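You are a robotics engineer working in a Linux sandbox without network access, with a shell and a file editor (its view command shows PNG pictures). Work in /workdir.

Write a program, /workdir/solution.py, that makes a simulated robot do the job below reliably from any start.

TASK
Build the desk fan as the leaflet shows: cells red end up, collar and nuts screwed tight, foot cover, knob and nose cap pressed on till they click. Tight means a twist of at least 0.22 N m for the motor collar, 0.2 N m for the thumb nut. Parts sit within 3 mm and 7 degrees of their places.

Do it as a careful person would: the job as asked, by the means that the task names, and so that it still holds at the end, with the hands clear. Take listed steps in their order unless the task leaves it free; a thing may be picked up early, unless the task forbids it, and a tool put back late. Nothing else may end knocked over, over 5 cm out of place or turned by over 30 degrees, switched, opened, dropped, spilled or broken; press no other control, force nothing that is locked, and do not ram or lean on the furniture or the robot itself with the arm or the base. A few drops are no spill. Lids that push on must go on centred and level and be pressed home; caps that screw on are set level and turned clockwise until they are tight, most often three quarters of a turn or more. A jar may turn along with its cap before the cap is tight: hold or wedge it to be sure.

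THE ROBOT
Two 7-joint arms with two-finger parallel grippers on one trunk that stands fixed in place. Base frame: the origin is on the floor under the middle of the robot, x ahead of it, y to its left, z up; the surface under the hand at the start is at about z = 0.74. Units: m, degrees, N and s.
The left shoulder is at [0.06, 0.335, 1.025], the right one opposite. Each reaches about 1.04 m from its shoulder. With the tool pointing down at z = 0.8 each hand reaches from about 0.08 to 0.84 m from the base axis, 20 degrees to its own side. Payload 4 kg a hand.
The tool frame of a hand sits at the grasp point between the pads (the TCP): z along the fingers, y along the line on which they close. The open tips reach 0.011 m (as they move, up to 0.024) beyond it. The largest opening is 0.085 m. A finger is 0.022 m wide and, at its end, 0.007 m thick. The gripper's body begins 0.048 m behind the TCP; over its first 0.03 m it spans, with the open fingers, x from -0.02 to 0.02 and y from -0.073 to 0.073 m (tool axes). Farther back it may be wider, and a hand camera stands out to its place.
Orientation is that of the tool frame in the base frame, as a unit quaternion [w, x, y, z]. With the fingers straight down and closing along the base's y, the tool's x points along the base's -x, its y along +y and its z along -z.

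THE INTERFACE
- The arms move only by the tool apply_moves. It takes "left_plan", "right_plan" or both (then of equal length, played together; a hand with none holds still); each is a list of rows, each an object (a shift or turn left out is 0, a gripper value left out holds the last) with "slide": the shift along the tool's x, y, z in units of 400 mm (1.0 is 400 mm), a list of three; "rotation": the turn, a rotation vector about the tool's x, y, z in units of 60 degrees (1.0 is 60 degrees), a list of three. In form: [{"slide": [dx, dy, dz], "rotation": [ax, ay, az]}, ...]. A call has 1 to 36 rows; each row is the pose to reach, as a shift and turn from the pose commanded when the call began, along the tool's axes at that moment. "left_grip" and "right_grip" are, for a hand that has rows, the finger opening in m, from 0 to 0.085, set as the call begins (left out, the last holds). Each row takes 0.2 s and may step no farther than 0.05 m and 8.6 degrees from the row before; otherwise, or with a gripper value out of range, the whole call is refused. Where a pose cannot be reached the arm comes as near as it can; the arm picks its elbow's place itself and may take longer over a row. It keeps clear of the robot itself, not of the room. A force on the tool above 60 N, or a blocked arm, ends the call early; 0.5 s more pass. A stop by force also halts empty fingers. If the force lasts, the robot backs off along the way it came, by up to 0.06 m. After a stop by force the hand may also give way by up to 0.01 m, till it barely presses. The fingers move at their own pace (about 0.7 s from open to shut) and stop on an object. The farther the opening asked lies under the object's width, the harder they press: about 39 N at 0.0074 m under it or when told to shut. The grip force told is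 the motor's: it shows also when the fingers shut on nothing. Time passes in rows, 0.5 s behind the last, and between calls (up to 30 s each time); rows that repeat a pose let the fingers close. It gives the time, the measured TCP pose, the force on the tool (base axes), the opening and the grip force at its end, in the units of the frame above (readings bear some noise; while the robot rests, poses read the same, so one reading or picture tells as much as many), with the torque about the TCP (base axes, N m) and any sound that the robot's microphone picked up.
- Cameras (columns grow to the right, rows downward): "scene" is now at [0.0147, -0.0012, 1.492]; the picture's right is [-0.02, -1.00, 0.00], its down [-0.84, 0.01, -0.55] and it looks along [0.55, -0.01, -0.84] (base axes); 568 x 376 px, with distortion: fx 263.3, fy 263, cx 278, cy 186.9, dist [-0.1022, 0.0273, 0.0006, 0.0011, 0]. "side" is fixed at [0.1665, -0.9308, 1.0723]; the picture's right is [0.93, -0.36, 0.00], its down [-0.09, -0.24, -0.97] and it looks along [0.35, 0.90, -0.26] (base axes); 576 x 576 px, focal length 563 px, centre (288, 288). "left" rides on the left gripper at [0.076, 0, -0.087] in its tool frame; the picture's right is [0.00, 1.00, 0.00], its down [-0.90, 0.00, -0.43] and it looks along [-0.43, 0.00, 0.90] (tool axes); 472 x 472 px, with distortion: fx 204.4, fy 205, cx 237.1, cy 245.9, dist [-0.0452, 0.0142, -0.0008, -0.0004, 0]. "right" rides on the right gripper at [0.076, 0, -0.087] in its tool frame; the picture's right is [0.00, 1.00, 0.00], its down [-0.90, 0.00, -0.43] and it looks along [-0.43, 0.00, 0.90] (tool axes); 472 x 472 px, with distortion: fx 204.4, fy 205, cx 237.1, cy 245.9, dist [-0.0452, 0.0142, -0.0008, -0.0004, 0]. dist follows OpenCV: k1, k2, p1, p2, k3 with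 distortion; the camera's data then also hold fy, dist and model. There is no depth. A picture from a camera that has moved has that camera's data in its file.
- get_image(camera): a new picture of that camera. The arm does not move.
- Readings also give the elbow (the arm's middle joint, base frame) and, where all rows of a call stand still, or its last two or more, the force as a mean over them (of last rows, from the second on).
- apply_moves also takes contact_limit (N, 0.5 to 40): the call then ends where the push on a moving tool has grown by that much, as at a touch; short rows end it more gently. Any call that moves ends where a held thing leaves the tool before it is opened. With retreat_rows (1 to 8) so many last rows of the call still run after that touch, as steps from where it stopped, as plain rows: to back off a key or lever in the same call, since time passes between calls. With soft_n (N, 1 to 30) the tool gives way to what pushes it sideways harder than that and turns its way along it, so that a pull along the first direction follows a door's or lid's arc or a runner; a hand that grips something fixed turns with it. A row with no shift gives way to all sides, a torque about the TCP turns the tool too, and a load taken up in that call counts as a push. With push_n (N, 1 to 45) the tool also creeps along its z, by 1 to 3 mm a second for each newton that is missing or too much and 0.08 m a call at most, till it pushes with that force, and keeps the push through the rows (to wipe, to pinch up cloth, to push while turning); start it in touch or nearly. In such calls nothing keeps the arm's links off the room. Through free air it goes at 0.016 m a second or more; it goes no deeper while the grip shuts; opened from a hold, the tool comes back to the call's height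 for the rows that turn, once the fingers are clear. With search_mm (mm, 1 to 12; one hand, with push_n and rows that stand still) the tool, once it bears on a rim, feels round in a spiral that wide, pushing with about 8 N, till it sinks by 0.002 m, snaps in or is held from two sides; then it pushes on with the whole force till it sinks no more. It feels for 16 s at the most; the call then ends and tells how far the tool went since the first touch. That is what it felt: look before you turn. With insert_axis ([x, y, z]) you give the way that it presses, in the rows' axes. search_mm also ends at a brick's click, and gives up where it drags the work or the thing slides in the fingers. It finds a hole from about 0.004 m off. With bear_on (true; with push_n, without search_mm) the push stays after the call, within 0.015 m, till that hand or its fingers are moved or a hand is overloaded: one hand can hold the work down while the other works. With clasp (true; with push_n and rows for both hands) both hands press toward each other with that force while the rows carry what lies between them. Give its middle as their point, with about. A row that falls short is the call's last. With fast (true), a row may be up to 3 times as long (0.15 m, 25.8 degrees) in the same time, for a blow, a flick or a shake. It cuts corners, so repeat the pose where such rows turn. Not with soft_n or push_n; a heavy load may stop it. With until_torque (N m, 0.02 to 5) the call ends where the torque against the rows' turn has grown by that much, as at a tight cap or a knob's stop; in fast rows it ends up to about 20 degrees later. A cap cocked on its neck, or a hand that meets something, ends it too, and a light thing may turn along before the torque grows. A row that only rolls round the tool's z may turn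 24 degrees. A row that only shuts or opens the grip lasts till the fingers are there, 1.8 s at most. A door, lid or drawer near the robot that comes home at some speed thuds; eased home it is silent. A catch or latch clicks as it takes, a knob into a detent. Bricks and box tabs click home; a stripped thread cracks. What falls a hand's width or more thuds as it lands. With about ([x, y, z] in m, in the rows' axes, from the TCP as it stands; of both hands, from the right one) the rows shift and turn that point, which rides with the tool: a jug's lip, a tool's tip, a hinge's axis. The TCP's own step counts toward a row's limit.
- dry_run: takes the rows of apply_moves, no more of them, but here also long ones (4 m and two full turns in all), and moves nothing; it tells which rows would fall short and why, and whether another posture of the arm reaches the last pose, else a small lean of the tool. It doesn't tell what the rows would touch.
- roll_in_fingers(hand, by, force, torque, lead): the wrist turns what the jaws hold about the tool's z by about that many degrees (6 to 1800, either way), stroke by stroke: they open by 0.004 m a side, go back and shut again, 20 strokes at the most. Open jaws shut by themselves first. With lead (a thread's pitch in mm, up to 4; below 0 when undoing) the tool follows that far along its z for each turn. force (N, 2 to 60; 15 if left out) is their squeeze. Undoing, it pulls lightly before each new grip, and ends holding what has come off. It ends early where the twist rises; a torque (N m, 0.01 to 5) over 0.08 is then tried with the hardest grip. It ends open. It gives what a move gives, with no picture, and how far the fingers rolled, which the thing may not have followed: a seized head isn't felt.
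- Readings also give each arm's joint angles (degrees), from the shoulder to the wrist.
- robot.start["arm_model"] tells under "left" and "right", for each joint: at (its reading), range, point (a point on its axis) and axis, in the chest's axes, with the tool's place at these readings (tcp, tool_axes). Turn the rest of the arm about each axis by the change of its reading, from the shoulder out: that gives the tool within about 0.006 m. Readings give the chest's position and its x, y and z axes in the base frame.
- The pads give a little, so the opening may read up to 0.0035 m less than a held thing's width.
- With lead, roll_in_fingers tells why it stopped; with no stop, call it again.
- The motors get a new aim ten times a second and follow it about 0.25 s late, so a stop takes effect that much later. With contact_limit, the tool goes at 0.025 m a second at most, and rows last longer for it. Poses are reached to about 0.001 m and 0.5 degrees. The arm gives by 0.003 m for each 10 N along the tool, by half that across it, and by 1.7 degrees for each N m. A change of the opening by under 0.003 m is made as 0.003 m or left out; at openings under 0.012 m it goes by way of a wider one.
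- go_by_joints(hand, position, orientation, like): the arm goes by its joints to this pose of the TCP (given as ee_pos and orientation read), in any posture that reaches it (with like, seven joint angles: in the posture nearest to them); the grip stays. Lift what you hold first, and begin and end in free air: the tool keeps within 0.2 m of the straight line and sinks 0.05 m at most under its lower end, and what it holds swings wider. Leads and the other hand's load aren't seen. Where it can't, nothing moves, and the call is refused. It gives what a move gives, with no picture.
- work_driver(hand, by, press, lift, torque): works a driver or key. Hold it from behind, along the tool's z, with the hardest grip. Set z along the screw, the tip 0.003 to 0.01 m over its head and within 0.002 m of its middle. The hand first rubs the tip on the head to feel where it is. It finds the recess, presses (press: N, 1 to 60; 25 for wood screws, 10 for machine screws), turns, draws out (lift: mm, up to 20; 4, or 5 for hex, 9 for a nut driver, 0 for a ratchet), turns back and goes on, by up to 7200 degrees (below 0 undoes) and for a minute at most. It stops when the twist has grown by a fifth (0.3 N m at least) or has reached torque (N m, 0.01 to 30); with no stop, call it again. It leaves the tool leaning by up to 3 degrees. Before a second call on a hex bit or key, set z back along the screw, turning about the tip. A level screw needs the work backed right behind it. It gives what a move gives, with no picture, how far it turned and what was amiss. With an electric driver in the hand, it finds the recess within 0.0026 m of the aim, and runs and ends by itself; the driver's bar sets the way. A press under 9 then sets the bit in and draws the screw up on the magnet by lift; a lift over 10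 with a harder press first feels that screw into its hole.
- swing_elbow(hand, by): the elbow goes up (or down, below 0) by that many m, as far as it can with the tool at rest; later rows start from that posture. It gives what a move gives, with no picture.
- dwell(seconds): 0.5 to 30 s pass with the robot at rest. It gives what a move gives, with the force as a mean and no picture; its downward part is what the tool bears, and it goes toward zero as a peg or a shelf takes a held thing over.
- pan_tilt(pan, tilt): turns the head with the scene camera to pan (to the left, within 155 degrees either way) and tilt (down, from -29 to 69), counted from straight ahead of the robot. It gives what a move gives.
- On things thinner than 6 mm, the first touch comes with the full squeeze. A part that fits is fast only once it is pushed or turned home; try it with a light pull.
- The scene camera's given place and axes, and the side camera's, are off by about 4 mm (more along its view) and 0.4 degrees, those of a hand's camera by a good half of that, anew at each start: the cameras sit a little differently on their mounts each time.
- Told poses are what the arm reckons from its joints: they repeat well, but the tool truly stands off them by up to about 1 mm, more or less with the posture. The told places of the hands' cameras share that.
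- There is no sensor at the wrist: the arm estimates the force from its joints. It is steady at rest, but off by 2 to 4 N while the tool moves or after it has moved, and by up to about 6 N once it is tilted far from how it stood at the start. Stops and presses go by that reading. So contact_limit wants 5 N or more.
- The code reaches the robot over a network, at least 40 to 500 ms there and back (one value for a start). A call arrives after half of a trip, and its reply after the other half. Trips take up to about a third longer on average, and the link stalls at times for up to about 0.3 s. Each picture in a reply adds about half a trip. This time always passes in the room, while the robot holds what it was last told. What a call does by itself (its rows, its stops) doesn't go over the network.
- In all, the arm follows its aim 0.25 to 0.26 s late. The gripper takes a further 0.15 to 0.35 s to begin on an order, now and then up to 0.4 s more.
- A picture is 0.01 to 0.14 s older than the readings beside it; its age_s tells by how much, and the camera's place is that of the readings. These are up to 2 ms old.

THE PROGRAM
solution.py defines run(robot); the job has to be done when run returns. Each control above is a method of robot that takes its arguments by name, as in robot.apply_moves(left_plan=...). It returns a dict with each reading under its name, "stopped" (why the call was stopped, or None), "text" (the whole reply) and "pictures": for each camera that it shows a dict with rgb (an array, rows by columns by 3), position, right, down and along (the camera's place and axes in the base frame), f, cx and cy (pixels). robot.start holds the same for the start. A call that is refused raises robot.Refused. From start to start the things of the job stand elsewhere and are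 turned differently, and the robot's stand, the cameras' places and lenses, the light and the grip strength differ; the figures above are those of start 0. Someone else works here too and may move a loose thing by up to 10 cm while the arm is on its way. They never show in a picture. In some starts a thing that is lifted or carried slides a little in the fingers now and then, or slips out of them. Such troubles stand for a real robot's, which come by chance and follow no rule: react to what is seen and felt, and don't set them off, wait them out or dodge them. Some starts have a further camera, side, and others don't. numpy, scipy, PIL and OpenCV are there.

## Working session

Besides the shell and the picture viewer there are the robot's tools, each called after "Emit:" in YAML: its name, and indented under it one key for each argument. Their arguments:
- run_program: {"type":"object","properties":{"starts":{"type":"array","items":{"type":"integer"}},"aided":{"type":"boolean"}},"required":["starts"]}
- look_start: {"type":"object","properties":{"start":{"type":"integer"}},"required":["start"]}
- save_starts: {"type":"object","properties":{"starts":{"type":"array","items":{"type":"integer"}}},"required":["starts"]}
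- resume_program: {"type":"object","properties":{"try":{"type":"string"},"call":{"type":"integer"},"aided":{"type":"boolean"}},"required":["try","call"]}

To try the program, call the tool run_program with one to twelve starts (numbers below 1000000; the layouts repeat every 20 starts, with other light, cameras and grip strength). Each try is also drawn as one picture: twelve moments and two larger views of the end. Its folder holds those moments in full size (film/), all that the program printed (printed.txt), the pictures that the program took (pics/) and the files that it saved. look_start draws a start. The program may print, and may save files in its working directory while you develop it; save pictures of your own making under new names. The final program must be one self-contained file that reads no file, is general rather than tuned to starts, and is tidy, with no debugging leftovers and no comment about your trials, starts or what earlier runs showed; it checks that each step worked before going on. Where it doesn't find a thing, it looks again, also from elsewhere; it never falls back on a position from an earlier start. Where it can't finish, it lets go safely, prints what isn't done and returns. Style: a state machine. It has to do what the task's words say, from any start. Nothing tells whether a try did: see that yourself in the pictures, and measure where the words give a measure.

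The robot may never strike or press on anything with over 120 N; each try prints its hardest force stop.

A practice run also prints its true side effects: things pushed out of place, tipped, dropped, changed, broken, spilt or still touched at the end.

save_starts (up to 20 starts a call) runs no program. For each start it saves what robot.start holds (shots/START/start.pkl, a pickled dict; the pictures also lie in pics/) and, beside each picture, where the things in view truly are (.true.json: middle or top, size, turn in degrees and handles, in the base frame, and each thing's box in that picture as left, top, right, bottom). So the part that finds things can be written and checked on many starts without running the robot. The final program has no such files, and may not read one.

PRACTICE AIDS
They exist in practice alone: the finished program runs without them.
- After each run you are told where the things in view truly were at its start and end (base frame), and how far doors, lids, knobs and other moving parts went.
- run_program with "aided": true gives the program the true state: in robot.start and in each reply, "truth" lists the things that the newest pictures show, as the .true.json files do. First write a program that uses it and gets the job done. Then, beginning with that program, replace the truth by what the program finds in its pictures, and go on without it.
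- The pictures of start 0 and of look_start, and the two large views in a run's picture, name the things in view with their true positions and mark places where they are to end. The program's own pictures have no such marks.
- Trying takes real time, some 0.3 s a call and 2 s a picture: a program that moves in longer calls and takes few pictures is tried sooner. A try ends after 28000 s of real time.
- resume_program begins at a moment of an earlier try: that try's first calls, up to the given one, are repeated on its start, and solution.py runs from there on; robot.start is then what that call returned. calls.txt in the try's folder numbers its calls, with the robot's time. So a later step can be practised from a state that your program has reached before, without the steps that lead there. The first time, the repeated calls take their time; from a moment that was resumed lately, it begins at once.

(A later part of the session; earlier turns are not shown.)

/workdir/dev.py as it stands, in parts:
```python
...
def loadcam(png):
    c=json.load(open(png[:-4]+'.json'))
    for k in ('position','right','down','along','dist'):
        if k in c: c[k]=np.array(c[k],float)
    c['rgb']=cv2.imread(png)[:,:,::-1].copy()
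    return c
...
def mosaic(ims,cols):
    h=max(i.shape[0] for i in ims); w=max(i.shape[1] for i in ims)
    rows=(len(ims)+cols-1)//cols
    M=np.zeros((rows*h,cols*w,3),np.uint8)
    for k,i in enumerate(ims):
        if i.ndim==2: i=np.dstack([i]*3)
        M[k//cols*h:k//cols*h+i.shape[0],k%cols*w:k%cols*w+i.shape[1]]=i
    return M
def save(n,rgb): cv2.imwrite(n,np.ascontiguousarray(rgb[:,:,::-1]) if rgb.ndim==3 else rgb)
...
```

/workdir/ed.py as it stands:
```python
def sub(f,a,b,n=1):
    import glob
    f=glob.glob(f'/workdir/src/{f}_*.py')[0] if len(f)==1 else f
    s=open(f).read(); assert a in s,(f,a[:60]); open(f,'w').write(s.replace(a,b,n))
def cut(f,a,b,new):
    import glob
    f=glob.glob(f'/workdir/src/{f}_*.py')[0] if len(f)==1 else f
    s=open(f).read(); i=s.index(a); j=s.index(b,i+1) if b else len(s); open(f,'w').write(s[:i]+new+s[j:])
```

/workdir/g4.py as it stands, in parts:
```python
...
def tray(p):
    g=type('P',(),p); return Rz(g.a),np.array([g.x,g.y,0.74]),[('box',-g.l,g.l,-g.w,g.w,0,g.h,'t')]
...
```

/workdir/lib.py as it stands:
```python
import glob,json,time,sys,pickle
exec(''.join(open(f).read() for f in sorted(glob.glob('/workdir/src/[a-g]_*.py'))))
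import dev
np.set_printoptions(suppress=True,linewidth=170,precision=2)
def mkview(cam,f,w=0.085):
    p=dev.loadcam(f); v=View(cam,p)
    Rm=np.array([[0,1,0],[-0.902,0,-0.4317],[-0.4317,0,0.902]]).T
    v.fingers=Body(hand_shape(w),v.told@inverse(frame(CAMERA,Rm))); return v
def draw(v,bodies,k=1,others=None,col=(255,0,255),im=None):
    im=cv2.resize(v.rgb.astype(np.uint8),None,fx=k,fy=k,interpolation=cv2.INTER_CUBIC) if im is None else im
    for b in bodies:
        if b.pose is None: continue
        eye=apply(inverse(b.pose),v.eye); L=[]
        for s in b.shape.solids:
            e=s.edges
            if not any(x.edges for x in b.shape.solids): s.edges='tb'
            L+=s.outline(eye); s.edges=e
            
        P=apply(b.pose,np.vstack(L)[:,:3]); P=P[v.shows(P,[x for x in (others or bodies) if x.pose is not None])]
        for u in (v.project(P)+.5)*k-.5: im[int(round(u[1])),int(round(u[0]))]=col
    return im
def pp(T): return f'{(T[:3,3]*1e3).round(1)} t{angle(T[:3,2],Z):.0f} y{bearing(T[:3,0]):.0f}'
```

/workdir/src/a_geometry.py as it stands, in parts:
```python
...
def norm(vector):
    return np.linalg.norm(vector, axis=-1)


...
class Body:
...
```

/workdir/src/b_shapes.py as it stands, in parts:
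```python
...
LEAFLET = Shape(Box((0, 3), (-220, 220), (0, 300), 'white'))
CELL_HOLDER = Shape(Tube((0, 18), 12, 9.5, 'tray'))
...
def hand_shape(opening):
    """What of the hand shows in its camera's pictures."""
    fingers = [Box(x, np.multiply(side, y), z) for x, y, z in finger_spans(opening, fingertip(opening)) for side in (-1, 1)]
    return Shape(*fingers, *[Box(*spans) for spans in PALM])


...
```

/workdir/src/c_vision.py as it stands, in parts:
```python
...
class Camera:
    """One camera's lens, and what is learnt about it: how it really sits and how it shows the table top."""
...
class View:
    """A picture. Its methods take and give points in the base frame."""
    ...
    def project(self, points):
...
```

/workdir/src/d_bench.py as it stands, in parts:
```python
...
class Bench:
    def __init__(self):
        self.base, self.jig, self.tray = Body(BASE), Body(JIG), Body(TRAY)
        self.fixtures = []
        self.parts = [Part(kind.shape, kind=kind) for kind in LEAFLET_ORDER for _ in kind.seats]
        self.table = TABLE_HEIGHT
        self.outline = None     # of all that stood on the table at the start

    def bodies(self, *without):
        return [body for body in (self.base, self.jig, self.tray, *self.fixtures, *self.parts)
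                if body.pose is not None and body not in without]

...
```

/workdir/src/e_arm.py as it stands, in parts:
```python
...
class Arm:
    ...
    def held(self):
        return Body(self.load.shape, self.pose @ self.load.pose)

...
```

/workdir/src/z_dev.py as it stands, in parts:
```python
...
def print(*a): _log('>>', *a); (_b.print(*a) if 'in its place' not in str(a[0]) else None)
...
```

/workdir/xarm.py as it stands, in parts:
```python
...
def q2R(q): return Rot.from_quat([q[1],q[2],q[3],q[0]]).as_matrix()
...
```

```bash
cd /workdir && ls runs/011_start0 && cut -c1-260 runs/011_start0/log.txt | head -130
```

```text
calls.txt
film
film.png
log.txt
pics
printed.txt
solution.py
states.pkl
SURVEY  #0 t=0 
   base [561.  -88.7 739.7] 0.59 [   0.79 3608.  ] [0.7 0.5 2.1] [ 0.1   0.1  -0.47] [-0.07  0.03  4.78]
   base [559.5 -90.3 740.2] -0.1 [   0.74 3613.  ] [-0.5 -0.6  0.8] [ 0.11 -0.14 -0.03] [-0.07  0.04  4.73]
   search drum 0.8s: [609.6 119.8 739. ] t0.7 y3 c0.88 e0.42 n1717 h0 m0.37
   search front guard 0.8s: [422.2 285.9 738.2] t0.4 y87 c0.97 e0.60 n2236 h0 m0.58
   search rotor 0.7s: [403.2 105.7 738.4] t0.0 y0 c0.78 e0.59 n177 h0 m0.47
   search foot cover 10.9s: [654.5 344.4 759.9] t90.0 y18 c0.91 e0.53 n643 h1.0 m0.56 | [733.5 470.5 760. ] t90.0 y-93 c0.90 e0.51 n159 h0 m0.45
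   search cell 0.7s: [ 608.8 -408.7  743.6] t0.0 y-0 c0.60 e0.63 n191 h0 m0.38
   search speed switch 1.6s: [ 619.3 -345.2  744.9] t0.3 y-5 c0.72 e0.45 n352 h0 m0.32
   search motor 0.3s: 
   search motor collar 1.2s: [ 628.8 -273.1  745. ] t0.1 y0 c0.80 e0.63 n287 h0 m0.50
   search speed knob 0.4s: [ 539.3 -397.   743.6] t0.0 y-0 c0.85 e0.54 n258 h0 m0.46
   search bush 0.4s: [ 487.9 -256.4  744. ] t0.0 y-0 c0.73 e0.72 n208 h0 m0.53 | [ 481.2 -319.8  744.1] t0.0 y-0 c0.71 e0.73 n198 h0 m0.52 | [ 470.7 -386.5  744. ] t0.0 y-0 c0.73 e0.72 n262 h0 m0.52 | [ 457.9 -456.2  743.8] t0.0 y0 c0.71 e0.70 n199 h0 m0.50
   search thumb nut 0.5s: [ 391.5 -447.8  743.6] t0.0 y0 c0.76 e0.66 n325 h0 m0.50 | [ 420.9 -246.8  743.9] t0.0 y0 c0.74 e0.66 n263 h0 m0.49 | [ 403.4 -376.8  743.8] t0.0 y0 c0.74 e0.65 n352 h0 m0.48 | [ 409.3 -312.4  744.1] t0.1 y-0 c0.73 e0.66 n342 h0 m0.48
   search nose cap 0.5s: [ 550.5 -334.7  745.2] t0.0 y-0 c0.75 e0.76 n103 h0 m0.57
LOOK motor #38 t=82 
SEARCH motor #38 t=82 
   search motor 0.2s: 
   search motor 0.2s: 
   search motor 0.5s: 
   search motor 0.2s: 
   search motor 0.2s: 
   search motor 0.7s: 
   search motor 0.2s: 
   search motor 0.2s: 
   search motor 0.2s: 
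   search motor 0.4s: [ 561.1 -266.6  742.5] t0.1 y0 c0.59 e0.47 n257 h0 m0.27
LOOK motor #80 t=155 
   search motor 0.7s: [ 560.4 -266.   743.1] t0.2 y-0 c0.58 e0.51 n451 h0 m0.30
   locate motor [ 560.5 -266.1  742.8] t0.2 y-0 c0.58 e0.52 n451 h0 m0.30 TRUTH d=[-0.4 -0.2 -1.2] tilt 0 yaw -100.0 z [0.744, 0.8]
   search bush 0.2s: [ 439.  -359.1  743.9] t0.0 y-0 c0.73 e0.76 n97 h0 m0.56
   locate bush [ 439.  -359.1  743.9] t0.0 y-0 c0.73 e0.76 n97 h0 m0.56 TRUTH d=[-1.  -0.1 -0.5] tilt 0 yaw -97.0 z [0.744, 0.752]
MAKE_PLAN motor #89 t=168 
   plan 0.7s right seat 0 cost 0.5 w28 tip [ 0.  0. 13.] | lean 0 tw -8 op 42 fall 0.0 c 0.0 [ 560.5 -266.1  742.8] t0.2 y180 | lean 0 tw 4 op 42 fall 3.2 c 0.3 [559.5 -90.3 750.2] t0.0 y-150
PICK motor #89 t=168 
   still True [ 560.4 -266.   742.8] t0.4 y180 c0.58 e0.50 n129 h0 m0.29 TRUTH d=[-0.5 -0.1 -1.2] tilt 0 yaw -100.0 z [0.744, 0.8]
      #92 11 {'contact_limit': 8} [ 560.6 -266.5  779.4] w 0.042 F [0.0, -0.2, 0.5] T [-0.01, 0.04, -0.05]  
   load [-0.9  0.2 18.9] [ 0.  -0.5  0.1] w 0.0276 [  0.53 127.  ] TRUTH d=[-1.2  0.1 -1.4] tilt 0 yaw -101.0 z [0.744, 0.8]
CARRY motor #94 t=178 
   load [-1.3  0.3 19. ] [ 0.2 -0.9  0.1] w 0.0276 [  0.43 127.  ] TRUTH d=[-0.5 -0.4 -1.1] tilt 2 yaw -70.0 z [0.78, 0.837]
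   base [559.2 -90.1 740.3] -0.16 [  0.71 590.  ]
INSERT motor #97 t=182 
      #99 5 {'contact_limit': 6} [559.9 -89.6 790.2] w 0.0276 F [-1.9, 0.6, 0.6] T [-0.01, -0.4, 0.05]  
RELEASE motor #99 t=185 gap 2.9
CHECK motor #100 t=186 
>> motor: in its place
   check [560.9 -88.7 747.9] t2.3 y-150 c0.49 e0.58 n211 h0 m0.24 off [ 0.9  0.7 -2.4] TRUTH d=[-0.8 -1.1  0.3] tilt 0 yaw -72.0 z [0.75, 0.806]
LOOK motor collar #105 t=193 
   locate motor collar [ 628.2 -273.2  743.8] t0.2 y-0 c0.84 e0.65 n255 h0 m0.55 TRUTH d=[-0.8 -0.1 -0.2] tilt 0 yaw -99.0 z [0.744, 0.759]
MAKE_PLAN motor collar #109 t=198 
   plan 1.2s right seat 0 cost 1.2 w48 tip [-2.7  0.   5.4] | lean 8 tw 41 op 62 fall 0.0 c 0.2 [ 628.2 -273.2  743.8] t0.2 y-135 | lean 8 tw -12 op 62 fall 0.0 c 0.1 [559.2 -90.1 759.8] t0.0 y-165
PICK motor collar #109 t=198 
   still True [ 628.2 -273.2  743.8] t0.3 y-135 c0.86 e0.63 n150 h0 m0.54 TRUTH d=[-0.7 -0.2 -0.2] tilt 0 yaw -99.0 z [0.744, 0.759]
      #113 4 {'contact_limit': 8} [ 627.9 -273.7  769.8] w 0.0624 F [0.3, -0.6, 1.7] T [-0.08, 0.01, 0.02]  
   load [-2.3  0.1 18.4] [ 0.1  0.  -0.1] w 0.0476 [  0.57 150.  ] TRUTH d=[-0.7 -0.6 -1.3] tilt 0 yaw -99.0 z [0.744, 0.759]
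CARRY motor collar #115 t=207 
   load [-2.   0.2 18.3] [ 0.4  0.1 -0. ] w 0.0476 [  0.46 145.  ] TRUTH d=[-0.9 -0.4 -1. ] tilt 1 yaw -129.0 z [0.779, 0.795]
   base [559.8 -89.5 740.4] -0.07 [  0.6 656. ]
INSERT motor collar #118 t=213 
      #120 4 {'contact_limit': 6} [559.2 -89.5 791.4] w 0.0476 F [-1.6, -2.0, 3.2] T [0.09, -0.21, -0.06]  row 3: the force on the tool changed by as much as was asked
SCREW motor collar #120 t=216 gap 5.1
      #121 6 {'until_torque': 0.2} [559.5 -89.3 791.2] w 0.0476 F [-3.0, -0.8, -0.1] T [0.0, -0.36, 0.0]  
      #125 6 {'until_torque': 0.2} [559.8 -89.2 791.1] w 0.048 F [-1.6, -3.2, 1.1] T [0.18, -0.28, 0.21]  
      #129 6 {'until_torque': 0.2} [560.  -89.4 791.1] w 0.0476 F [-0.4, -0.8, 0.6] T [-0.12, -0.04, -0.01]  row 6: the torque grew by the amount asked
      #133 6 {'until_torque': 0.2} [559.7 -89.5 790.7] w 0.0472 F [-0.4, 0.7, 0.1] T [-0.23, -0.01, 0.07]  
      #137 6 {'until_torque': 0.2} [559.5 -89.4 790.8] w 0.048 F [-0.9, -0.9, 1.8] T [-0.07, -0.17, 0.06]  row 4: the torque grew by the amount asked
      #141 6 {'until_torque': 0.2} [559.8 -89.8 790.9] w 0.0476 F [-1.0, -0.5, 0.3] T [-0.11, -0.19, -0.09]  
      #145 6 {'until_torque': 0.2} [559.9 -89.8 790.5] w 0.048 F [0.2, -0.2, 0.0] T [-0.22, 0.05, 0.06]  
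      #149 6 {'until_torque': 0.2} [559.6 -89.8 790.6] w 0.0476 F [-1.4, 1.0, 1.5] T [-0.44, -0.21, -0.21]  
      #153 6 {'until_torque': 0.2} [560.3 -89.7 790.8] w 0.0472 F [0.0, -2.3, 1.3] T [0.14, 0.03, 0.06]  
      #157 6 {'until_torque': 0.2} [560.3 -89.8 790.5] w 0.048 F [-0.7, -1.1, 2.2] T [0.18, -0.13, 0.02]  row 6: the torque grew by the amount asked
      #161 6 {'until_torque': 0.2} [560.2 -90.1 789.9] w 0.0476 F [-0.4, -0.6, 2.7] T [-0.2, 0.01, -0.05]  
      #165 6 {'until_torque': 0.2} [560.4 -89.8 790.7] w 0.0464 F [-1.2, -1.0, 0.1] T [-0.1, -0.35, 0.03]  
      #169 6 {'until_torque': 0.2} [560.1 -89.6 790.6] w 0.0476 F [-2.0, 0.0, -0.2] T [-0.12, -0.26, -0.03]  row 6: the torque grew by the amount asked
      #173 6 {'until_torque': 0.2} [560.3 -89.6 789.9] w 0.048 F [-0.8, -1.0, -1.0] T [0.22, -0.11, 0.13]  row 5: the torque grew by the amount asked
      #177 6 {'until_torque': 0.2} [560.2 -89.7 789.9] w 0.048 F [-1.2, -0.6, 0.5] T [-0.19, -0.26, -0.02]  
      #181 6 {'until_torque': 0.2} [560.1 -89.8 789.6] w 0.0476 F [0.2, -0.5, 0.4] T [-0.16, 0.04, 0.01]  
      #185 6 {'until_torque': 0.2} [560.3 -89.9 789.6] w 0.0468 F [-0.3, -2.4, 1.1] T [0.23, -0.14, -0.01]  
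      #189 6 {'until_torque': 0.2} [560.1 -89.7 789.5] w 0.048 F [-1.0, -0.5, 1.1] T [0.17, -0.35, -0.01]  row 3: the torque grew by the amount asked
      #190 21 {'until_torque': 0.3} [560.2 -89.9 789.3] w 0.048 F [-2.2, -0.1, 1.1] T [-0.2, -0.37, -0.01]  
      #191 1 {'until_torque': 0.2} [560.2 -89.9 789.3] w 0.048 F [-2.8, 0.5, 1.2] T [-0.14, -0.39, 0.05]  
      #195 6 {'until_torque': 0.2} [560.  -89.5 789.2] w 0.0476 F [-2.7, -1.3, 1.7] T [0.1, -0.24, 0.01]  
      #199 6 {'until_torque': 0.2} [560.2 -89.4 789.1] w 0.0476 F [-2.6, -0.8, 0.7] T [-0.03, -0.44, 0.07]  row 6: the torque grew by the amount asked
      #203 6 {'until_torque': 0.2} [560.6 -90.1 789.1] w 0.0468 F [-0.8, -0.2, 1.1] T [-0.33, -0.08, -0.08]  
      #207 6 {'until_torque': 0.2} [559.9 -90.1 788.5] w 0.048 F [-0.7, 0.1, -0.8] T [-0.33, -0.2, 0.05]  
      #211 6 {'until_torque': 0.2} [560.7 -90.  789.4] w 0.0476 F [-1.2, -1.8, 4.9] T [0.26, -0.11, -0.04]  
      #215 6 {'until_torque': 0.2} [560.8 -89.5 788.6] w 0.0468 F [0.7, -2.2, -1.5] T [0.07, 0.03, -0.07]  
      #219 6 {'until_torque': 0.2} [560.6 -90.2 788.6] w 0.048 F [-1.3, -0.5, 0.0] T [-0.1, -0.21, 0.05]  
      #223 6 {'until_torque': 0.2} [560.3 -90.1 788.8] w 0.0476 F [-0.8, -1.0, 0.4] T [-0.13, -0.05, 0.02]  
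      #227 6 {'until_torque': 0.2} [560.2 -90.4 788.4] w 0.0476 F [-1.6, -0.3, 1.9] T [0.02, -0.38, 0.05]  
      #231 6 {'until_torque': 0.2} [560.6 -90.2 788.2] w 0.048 F [-0.7, 1.1, -0.5] T [-0.3, -0.08, -0.3]  
      #235 6 {'until_torque': 0.2} [560.3 -89.  788.2] w 0.0476 F [-1.5, 1.4, -0.6] T [0.08, -0.44, -0.42]  row 4: the torque grew by the amount asked
      #239 6 {'until_torque': 0.2} [560.2 -89.  789.1] w 0.0476 F [-0.8, 0.2, 0.6] T [0.26, -0.39, -0.32]  row 3: the torque grew by the amount asked
      #240 21 {'until_torque': 0.3} [560.2 -89.7 788.9] w 0.0476 F [-1.1, -0.7, 0.0] T [0.29, -0.29, -0.05]  row 3: the torque grew by the amount asked
RELEASE motor collar #240 t=422 gap 2.6
CHECK motor collar #241 t=423 
>> motor collar: in its place
   check [559.3 -90.5 760.1] t1.1 y-165 c0.71 e0.53 n288 h0 m0.32 off [-0.6 -0.9  0.2] TRUTH d=[-0.2  0.5 -0.1] tilt 0 yaw -130.0 z [0.76, 0.775]
LOOK speed switch #246 t=429 
   locate speed switch [ 619.6 -344.5  743. ] t0.6 y-9 c0.81 e0.66 n207 h0 m0.53 TRUTH d=[ 0.2 -0.6 -1. ] tilt 0 yaw -99.0 z [0.744, 0.824]
MAKE_PLAN speed switch #250 t=434 
   plan 0.2s right seat 0 cost 0.1 w24 tip [ 0.  0. 30.] | lean 1 tw -8 op 38 fall 0.0 c 0.0 [ 619.6 -344.5  743. ] t0.6 y171 | lean 0 tw -32 op 38 fall 0.0 c 0.1 [454.8 -89.3 758.4] t0.0 y180
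PICK speed switch #250 t=434 
   still True [ 619.6 -344.4  743.1] t0.7 y171 c0.79 e0.58 n126 h0 m0.46 TRUTH d=[ 0.1 -0.5 -0.9] tilt 0 yaw -99.0 z [0.744, 0.824]
      #253 12 {'contact_limit': 8} [ 618.9 -344.9  796.5] w 0.038 F [-0.6, -1.3, 1.3] T [0.08, -0.34, -0.03]  
   load [-0.9 -0.1 11.8] [-0.7 -0.9 -0.6] w 0.024 [  0.47 105.  ] TRUTH d=[-0.8  0.3 -1.1] tilt 0 yaw -99.0 z [0.744, 0.824]
CARRY speed switch #255 t=442 
   load [-1.7 -0.2 12.5] [-0.7 -1.  -0.5] w 0.024 [  0.55 100.  ] TRUTH d=[-2.2  0.3 -2.4] tilt 1 yaw -90.0 z [0.785, 0.866]
   base [559.1 -90.3 740.4] 0.05 [  0.67 876.  ]
INSERT speed switch #258 t=448 
      #260 6 {'contact_limit': 6} [456.4 -90.4 822.4] w 0.024 F [-0.6, 1.2, 2.5] T [-0.35, -0.15, 0.03]  row 4: the force on the tool changed by as much as was asked
      #261 2 {'push_n': 8, 'search_mm': 4} [452.6 -89.2 810.8] w 0.024 F [-1.5, -1.4, 1.7] T [0.06, -0.21, 0.1]  row 2: it sank and bears again, or is held from two sides
      #263 2 {'contact_limit': 6} [453.1 -89.2 811.9] w 0.024 F [-1.5, -0.5, 1.1] T [-0.05, -0.22, 0.12]  
RELEASE speed switch #263 t=458 gap -1.1
CHECK speed switch #264 t=459 
>> speed switch: in its place
   check [451.8 -91.8 758.7] t1.9 y180 c0.49 e0.46 n258 h0 m0.19 off [-1.  -0.9  0.3] TRUTH d=[ 0.1 -1.4  0.4] tilt 0 yaw -90.0 z [0.758, 0.838]
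LOOK cell #269 t=465 
   search cell 0.1s: [ 598.9 -477.   741.7] t0.1 y-0 c0.73 e0.58 n190 h0 m0.42
   locate cell [ 598.9 -477.   741.7] t0.1 y-0 c0.73 e0.58 n190 h0 m0.42 TRUTH d=[-1.2 -1.  -1.9] tilt 0 yaw -101.0 z [0.744, 0.809]
LOOK cell #273 t=471 
   search cell 0.1s: [ 608.8 -409.4  743.5] t0.0 y-0 c0.74 e0.57 n190 h0 m0.42
   locate cell [ 608.8 -409.4  743.5] t0.0 y-0 c0.74 e0.57 n190 h0 m0.42 TRUTH d=[-0.2 -0.3 -0.2] tilt 0 yaw -93.0 z [0.744, 0.809]
LOOK cell #277 t=476 
   search cell 0.2s: [ 598.8 -477.   742.8] t0.1 y-0 c0.73 e0.61 n190 h0 m0.44
   locate cell [ 598.8 -477.   742.8] t0.1 y-0 c0.74 e0.61 n190 h0 m0.45 TRUTH d=[-1.2 -1.  -0.8] tilt 0 yaw -101.0 z [0.744, 0.809]
LOOK cell #281 t=481 
   search cell 0.1s: [ 608.7 -409.2  743. ] t0.1 y-0 c0.75 e0.59 n190 h0 m0.44
   locate cell [ 608.7 -409.2  743. ] t0.1 y-0 c0.73 e0.59 n190 h0 m0.43 TRUTH d=[-0.2 -0.1 -0.6] tilt 0 yaw -93.0 z [0.744, 0.809]
LOOK cell #285 t=486 
```

```bash
cd /workdir && cat >> lib.py <<'E'
class Run:
    def __init__(s,name):
        s.d=glob.glob(f'/workdir/runs/{name}*')[0] if not name.count('_') else f'/workdir/runs/{name}'
        s.V,s.S,s.end=pickle.load(open(s.d+'/states.pkl','rb')); s.cams={}
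        for side in ('left','right'):
            c=Camera(dev.loadcam(glob.glob(f'{s.d}/pics/*_{side}.png')[0])); c.mount_error,c.table_tone=s.end['cams'][side]; s.cams[side]=c
    def view(s,n):
        n,side,tool,w=[v for v in s.V if v[0]==n][0]
        v=View(s.cams[side],dev.loadcam(f'{s.d}/pics/{n:03d}_{side}.png'),Body(hand_shape(w),tool)); v.n=n; return v
    def views(s,lo,hi): return [s.view(v[0]) for v in s.V if lo<=v[0]<=hi]
    def bench(s,n=None):
        st=s.end if n is None else [x[2] for x in s.S if x[1]>=n][0]; b=Bench(); s.st=st
        b.base.pose,b.jig.pose,b.tray.pose,b.outline=st['base'],st['jig'],st['tray'],st['outline']
        b.fixtures=[Body(CELL_HOLDER if i else LEAFLET,p) for i,p in enumerate(st['fixtures'])]
        for p,x in zip(b.parts,st['parts']): p.pose,p.seat,p.last_seen,p.disturbed,p.tries=x
        b.part=b.parts[st['part']] if st['part'] is not None else None
        b.held=Body(b.part.shape,st['tool']@st['load']) if st['load'] is not None else None
        return b
def ss(x): return f'{pp(x.pose)} c{x.colour:.2f} e{x.edges:.2f} n{x.count} h{x.hole} m{x.merit:.2f}'
def crop(v,bodies,at,r,size=300,others=None,raw=False):
    u=v.project(at)[0]; h=r*204/norm(at-v.eye); k=max(1,round(size/2/h)); im=draw(v,[] if raw else bodies,k,others)
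    im=cv2.getRectSubPix(im,(int(2*h*k),)*2,tuple((u+.5)*k-.5)); im=cv2.resize(im,(size,size),interpolation=cv2.INTER_LINEAR); cv2.putText(im,str(getattr(v,'n','')),(3,15),0,0.5,(255,255,0),1); return im
E
cat > ov.py <<'E'
# ov.py RUN lo hi [state_n] [radius]: overlay of the model on the views
exec(open('lib.py').read())
r=Run(sys.argv[1]); lo,hi=int(sys.argv[2]),int(sys.argv[3]); b=r.bench(int(sys.argv[4]) if len(sys.argv)>4 and sys.argv[4]!='-' else hi)
B=b.bodies()+([b.held] if b.held else [])
if len(sys.argv)>5:
    at=b.held.middle if b.held else b.part.last_seen
    ims=[crop(v,B,at,float(sys.argv[5]),380,raw=raw) for raw in (1,0) for v in r.views(lo,hi)]; dev.save('v/a.png',dev.mosaic(ims,max(2,len(ims)//2)))
else:
    ims=[draw(v,B)[:400] for v in r.views(lo,hi)]
    for i,v in zip(ims,r.views(lo,hi)): cv2.putText(i,str(v.n),(3,15),0,0.5,(255,255,0),1)
    dev.save('v/a.png',dev.mosaic(ims,4))
E
python - <<'E'
exec(open('/workdir/lib.py').read())
r=Run('011_start0'); print([(v[0],v[1][0]) for v in r.V][:20])
E
python ov.py 011_start0 1 38
```

```text
[(6, 'l'), (8, 'l'), (10, 'l'), (12, 'l'), (14, 'l'), (16, 'l'), (18, 'l'), (20, 'l'), (23, 'r'), (25, 'r'), (27, 'r'), (29, 'r'), (32, 'r'), (34, 'r'), (36, 'r'), (38, 'r'), (40, 'r'), (42, 'r'), (44, 'r'), (46, 'r')]Traceback (most recent call last):
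  File "/workdir/ov.py", line 9, in <module>
    ims=[draw(v,B)[:400] for v in r.views(lo,hi)]
                                  ~~~~~~~^^^^^^^
  File "<string>", line 32, in views
  File "<string>", line 31, in view
  File "/workdir/dev.py", line 3, in loadcam
    c=json.load(open(png[:-4]+'.json'))
                ~~~~^^^^^^^^^^^^^^^^^^
FileNotFoundError: [Errno 2] No such file or directory: '/workdir/runs/011_start0/pics/006_left.json'
```

View /workdir/v/a.png

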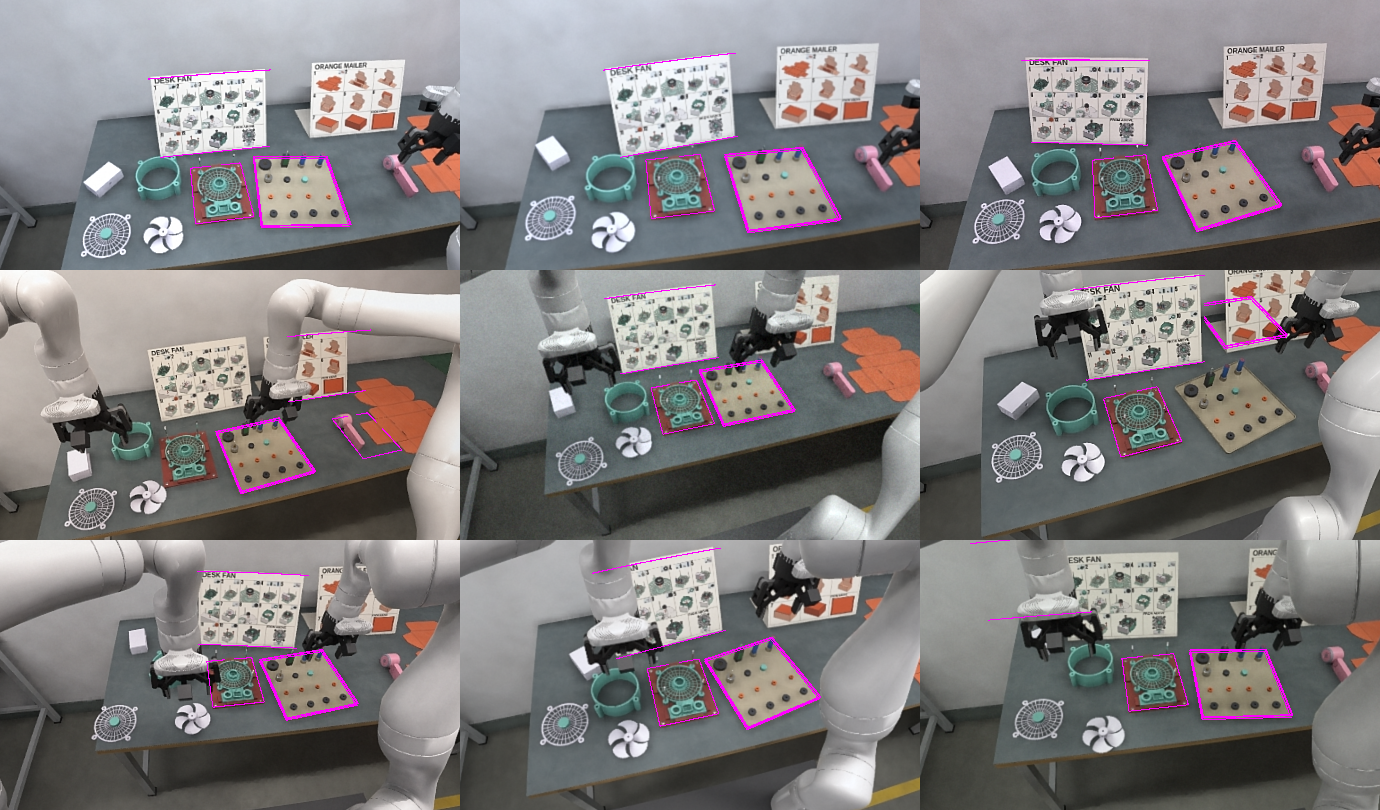

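```bash
cd /workdir && ls runs/011_start0/pics | grep png | tr '\n' ' ' | cut -c1-900; echo; ls runs/011_start0/pics | grep -c png; head -8 runs/011_start0/calls.txt; du -sh runs/011_start0; df -h /workdir | tail -1
```

```text
000_left.png 000_right.png 000_scene.png 000_side.png 006_scene.png 009_left.png 011_left.png 014_left.png 017_left.png 020_left.png 022_left.png 025_left.png 027_left.png 031_right.png 034_right.png 036_right.png 039_right.png 042_right.png 045_right.png 047_right.png 050_right.png 053_right.png 055_right.png 057_right.png 060_right.png 062_right.png 064_right.png 067_right.png 069_right.png 073_left.png 075_left.png 077_left.png 079_left.png 082_left.png 084_left.png 088_right.png 090_right.png 092_right.png 094_right.png 097_right.png 099_right.png 101_right.png 103_right.png 107_right.png 109_right.png 112_right.png 115_right.png 119_right.png 125_right.png 128_right.png 130_right.png 132_right.png 136_right.png 139_right.png 142_right.png 281_right.png 283_right.png 286_right.png 288_right.png 290_right.png 293_right.png 296_right.png 306_right.png 308_right.png 310_right.png 312_ri

88
1 6.0 s go_by_joints
2 16.2 s go_by_joints
3 17.4 s pan_tilt
4 17.4 s get_image
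5 22.7 s apply_moves
6 22.8 s get_image
7 25.2 s apply_moves
8 25.3 s get_image
34M	runs/011_start0
/dev/vda        252G  1.8G   80G   3% /
```

```bash
cd /workdir && python - <<'E'
from ed import *
sub('lib.py',"""        v=View(s.cams[side],dev.loadcam(f'{s.d}/pics/{n:03d}_{side}.png'),""","""        k=[v[0] for v in s.V if v[1]==side].index(n); fs=sorted(glob.glob(f'{s.d}/pics/*_{side}.png'),key=lambda f:int(f.split('/')[-1].split('_')[0])); fs=fs[len(fs)-sum(v[1]==side for v in s.V):]
        v=View(s.cams[side],dev.loadcam(fs[k]),""")
E
python ov.py 011_start0 1 38
```

```text
(no output)
```

View /workdir/v/a.png

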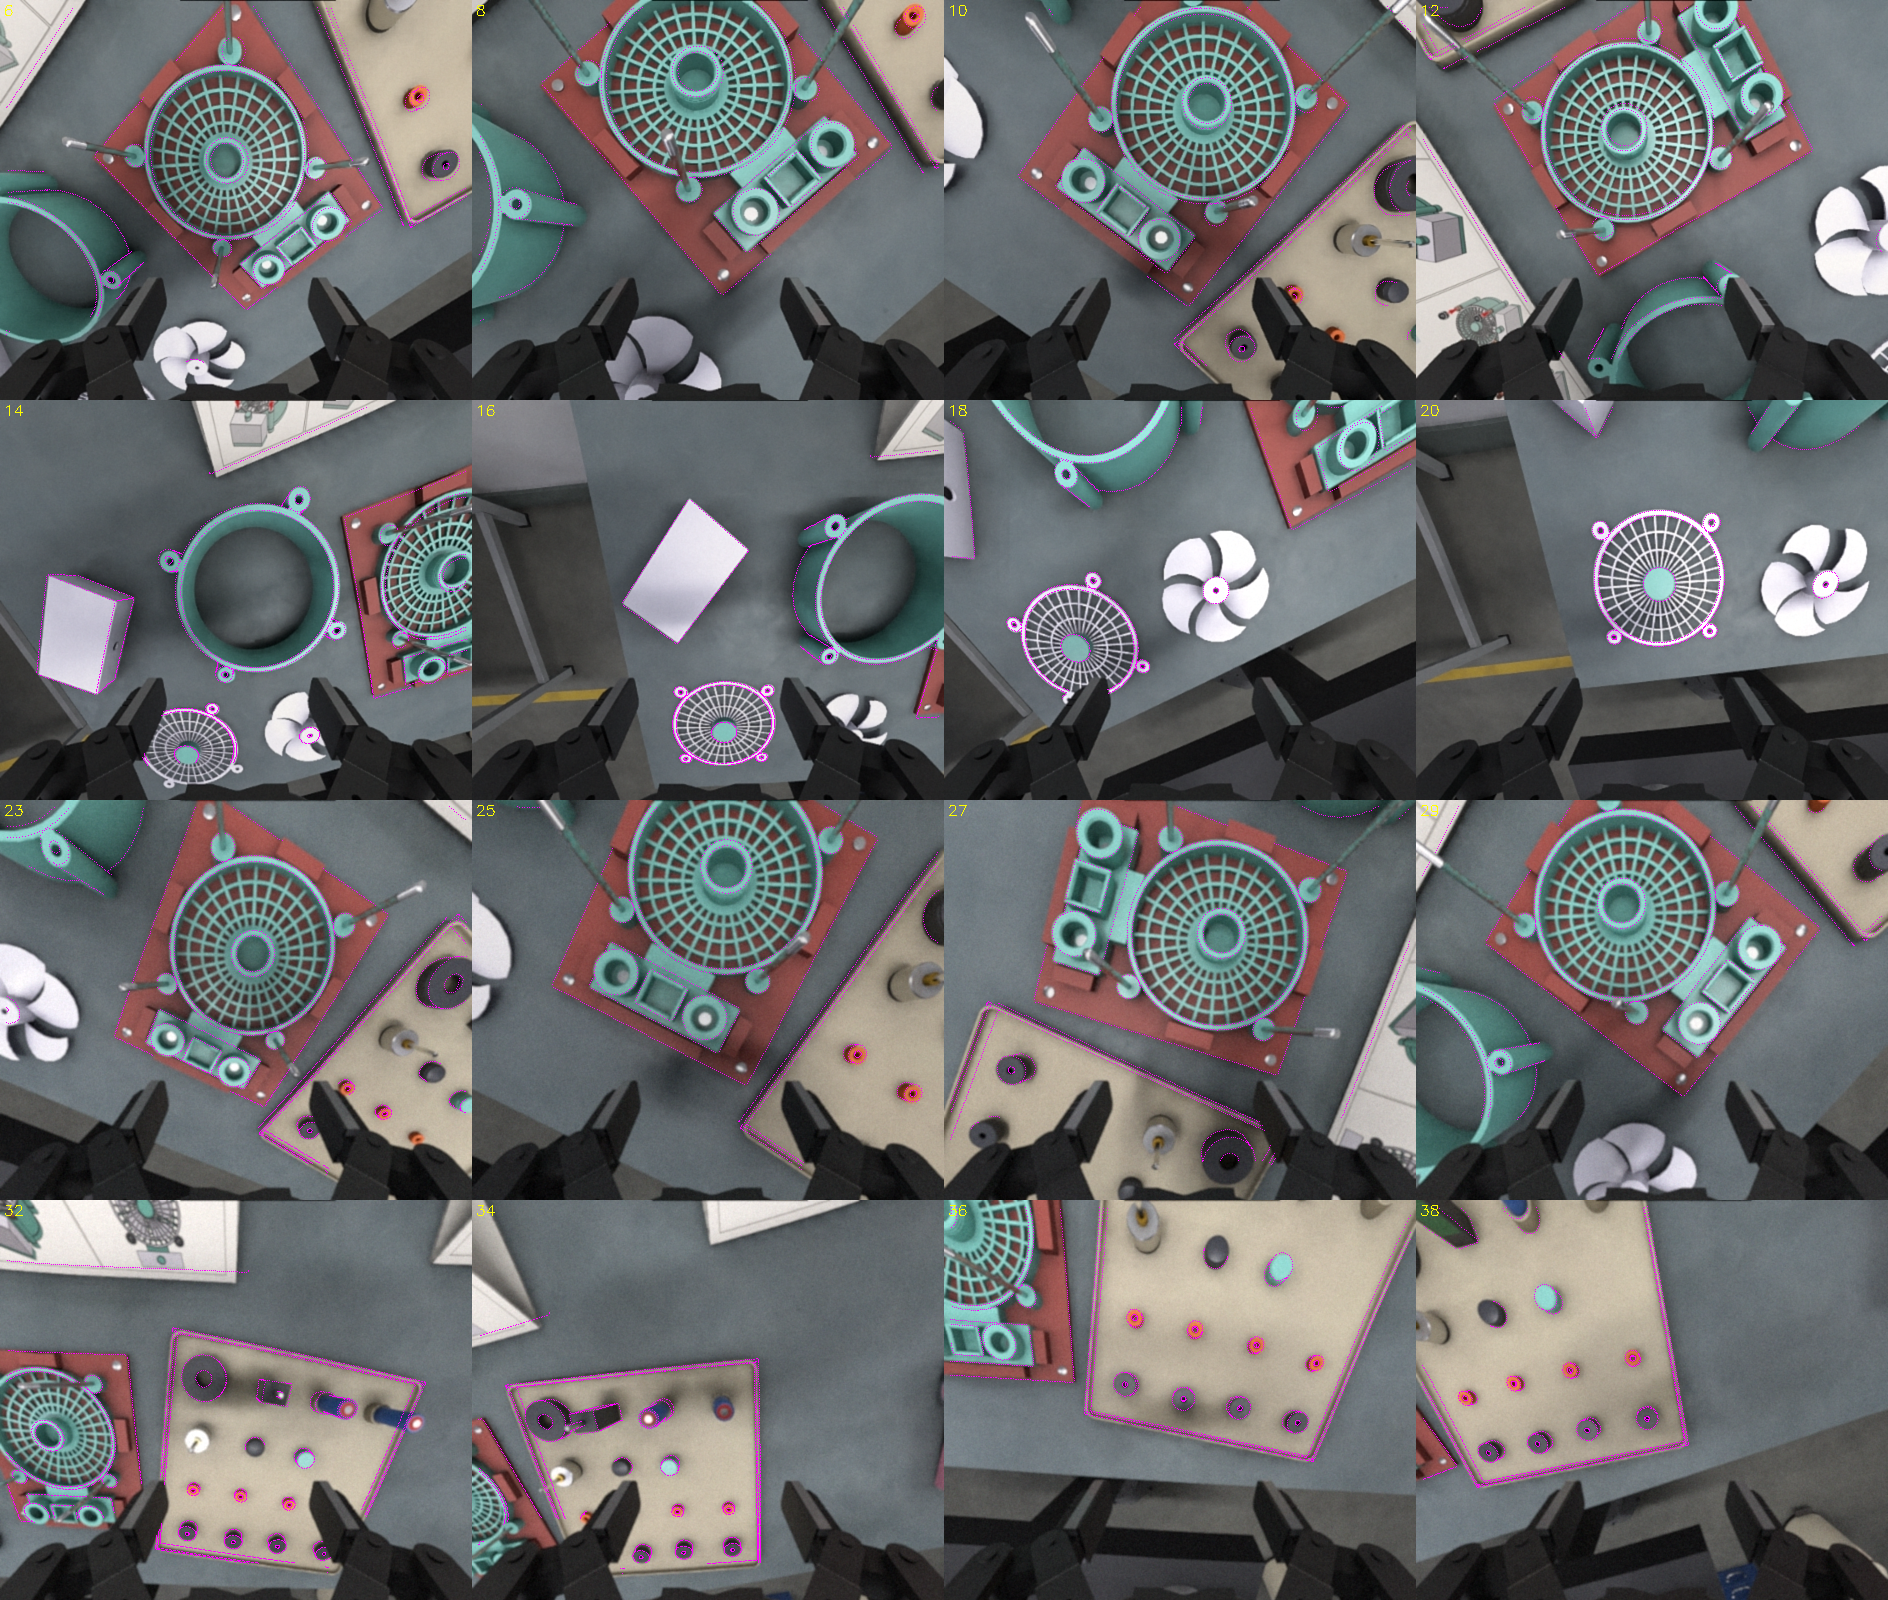

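```bash
cd /workdir && cat > e8.py <<'E'
def run(robot):
    r=robot.start; h='right'
    def R(r): return q2R(r[h+'_orientation'])
    c=np.array([0.5598,-0.0896,0.77])
    def wind(deg,n,**kw):
        global r0
        R0=R(wind.r); p=np.array(wind.r[h+'_ee_pos'])
        rows=[]
        for k in range(1,n+1):
            Q=Rot.from_euler('z',deg*k/n,degrees=True).as_matrix()
            rows.append({'slide':(R0.T@(c+Q@(p-c)-p)/0.4).tolist(),'rotation':(R0.T@[0,0,deg*k/n/60]).tolist()})
        wind.r=robot.apply_moves(right_plan=rows,**kw); r=wind.r; y=R(r)[:,1]
        return r,np.degrees(np.arctan2(y[1],y[0]))
    wind.r=r
    for s in range(7):
        out=[]
        for k in range(9):
            r,a=wind(-4,2); out.append(f"{r[h+'_torque'][2]:.2f}"+(r.get('heard') or ''))
        print(s,round(a,1),r[h+'_ee_pos'][2],r[h+'_gripper_force'],*out)
        r,a=wind(0,1,right_grip=0.056); t0=r[h+'_torque'][2]; r,a=wind(36,5); t1=r[h+'_torque'][2]; r,a=wind(0,1,right_grip=0.0); print('   open',t0,t1,r[h+'_torque'][2])
E
cat xarm.py e8.py > solution.py; grep -n "twist\|T \[" runs/006_start0/printed.txt | cut -c1-200 | head -8
```

```text
1:roll t 197.3 p [0.5604, -0.0906, 0.7828] F [-0.9, 2.2, 2.1] T [-0.45, -0.18, 0.08] w 0.0696 0.1 | the twist at the wrist rose to the torque asked for {'fingers rolled': 193.0, 'strokes': 4}
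5:stopped: the twist at the wrist rose to the torque asked for
6:switch grip t 212.9 p [0.6198, -0.3446, 0.8062] F [0.1, -1.0, 1.2] T [-0.05, -0.04, 0.18] w 0.02 38.9 | None {}
7:lift t 216.2 p [0.6188, -0.3454, 0.9117] F [-1.1, -0.8, 1.3] T [-0.04, -0.31, -0.04] w 0.02 38.9 | None {}
8:over t 222.0 p [0.4553, -0.0898, 0.835] F [-1.8, 0.2, 2.1] T [-0.07, -0.41, 0.14] w 0.02 38.8 | None {}
10:ins bottom 0.0185 t 224.9 p [0.4549, -0.0893, 0.8204] F [-0.3, -0.6, 2.1] T [-0.03, 0.03, 0.16] w 0.02 38.5 | stopped in row 10 (right hand): the force on the tool changed by as much as was asked; 
11:push 10 bottom 0.0184 t 226.4 p [0.4551, -0.0894, 0.8203] F [-2.3, -1.6, 9.3] T [0.01, 0.03, 0.19] w 0.02 38.3 | None {}
12:push 20 bottom 0.0183 t 228.0 p [0.455, -0.0895, 0.8202] F [-4.6, -3.4, 19.8] T [0.03, 0.09, 0.13] w 0.02 39.0 | None {}
```

Emit:
resume_program:
  try: "runs/011_start0"
  call: 238

```text
start 0: the program ran to its end; ended at 513 s after 84 calls; force stops 0; side effects: desk collar is still touched; picture: runs/012_start0/film.png
truly, at the start (base frame, m): desk fan motor middle [0.561, -0.266, 0.772], turned -100.0 degrees; blue cell middle [0.609, -0.409, 0.776], turned -93.0 degrees; blue cell middle [0.6, -0.476, 0.776], turned -101.0 degrees; speed switch middle [0.619, -0.344, 0.784], turned -99.0 degrees; white fan rotor middle [0.402, 0.105, 0.75], turned -71.0 degrees; fan drum middle [0.608, 0.118, 0.768], turned -87.0 degrees; front guard middle [0.422, 0.285, 0.747], turned -93.0 degrees; orange bush middle [0.488, -0.257, 0.748], turned -96.0 degrees; orange bush middle [0.481, -0.32, 0.748], turned -95.0 degrees; orange bush middle [0.471, -0.387, 0.748], turned -99.0 degrees; orange bush middle [0.458, -0.457, 0.748],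 turned -99.0 degrees; motor collar middle [0.629, -0.273, 0.751], turned -99.0 degrees; foot cover middle [0.632, 0.317, 0.76], turned -42.0 degrees; speed knob middle [0.54, -0.397, 0.751], turned -104.0 degrees; nose cap middle [0.551, -0.335, 0.75], turned -93.0 degrees; thumb nut middle [0.421, -0.247, 0.75], turned -93.0 degrees
truly, at the end (base frame, m): desk fan motor middle [0.56, -0.09, 0.778], turned -74.0 degrees; blue cell middle [0.609, -0.409, 0.776], turned -93.0 degrees; blue cell middle [0.6, -0.476, 0.776], turned -101.0 degrees; speed switch middle [0.619, -0.344, 0.784], turned -99.0 degrees; white fan rotor middle [0.402, 0.105, 0.75], turned -71.0 degrees; fan drum middle [0.608, 0.118, 0.768], turned -87.0 degrees; front guard middle [0.422, 0.285, 0.747], turned -93.0 degrees; orange bush middle [0.488, -0.257, 0.748], turned -96.0 degrees; orange bush middle [0.44, -0.359, 0.748], turned -97.0 degrees; orange bush middle [0.471, -0.387, 0.748], turned -99.0 degrees; orange bush middle [0.458, -0.457, 0.748], turned -99.0 degrees; motor collar middle [0.56, -0.09, 0.767], turned -153.0 degrees; foot cover middle [0.632, 0.317, 0.76], turned -42.0 degrees; speed knob middle [0.54, -0.397, 0.751], turned -104.0 degrees; nose cap middle [0.551, -0.335, 0.75], turned -93.0 degrees; thumb nut middle [0.421, -0.247, 0.75], turned -93.0 degrees
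0 -105.5 0.7886 38.6 0.44 0.56 0.48 0.47 0.58 0.56 0.61 0.71 0.44
   open -0.22 -0.02 0.15
1 -105.3 0.7884 38.9 0.93 0.72 0.52 0.54 0.50 0.59 0.35 0.49 0.54
   open 0.04 0.0 0.16
2 -105.3 0.7881 38.1 1.07 0.75 0.60 0.39 0.38 0.23 0.48 0.41 0.42
   open -0.15 -0.01 0.03
3 -105.4 0.788 38.4 0.89 0.80 0.65 0.53 0.40 0.27 0.37 0.54 0.60
   open 0.01 0.02 -0.16
4 -105.5 0.788 39.2 0.36 0.75 0.68 0.62 0.44 0.43 0.47 0.49 0.43
   open -0.16 -0.02 -0.02
5 -105.5 0.7883 38.8 0.14 0.67 0.77 0.63 0.59 0.46 0.45 0.46 0.52
   open -0.04 -0.1 -0.28
6 -105.6 0.7885 38.6 0.04 0.51 0.85 0.65 0.60 0.47 0.29 0.43 0.43
   open -0.15 0.07 0.11
```

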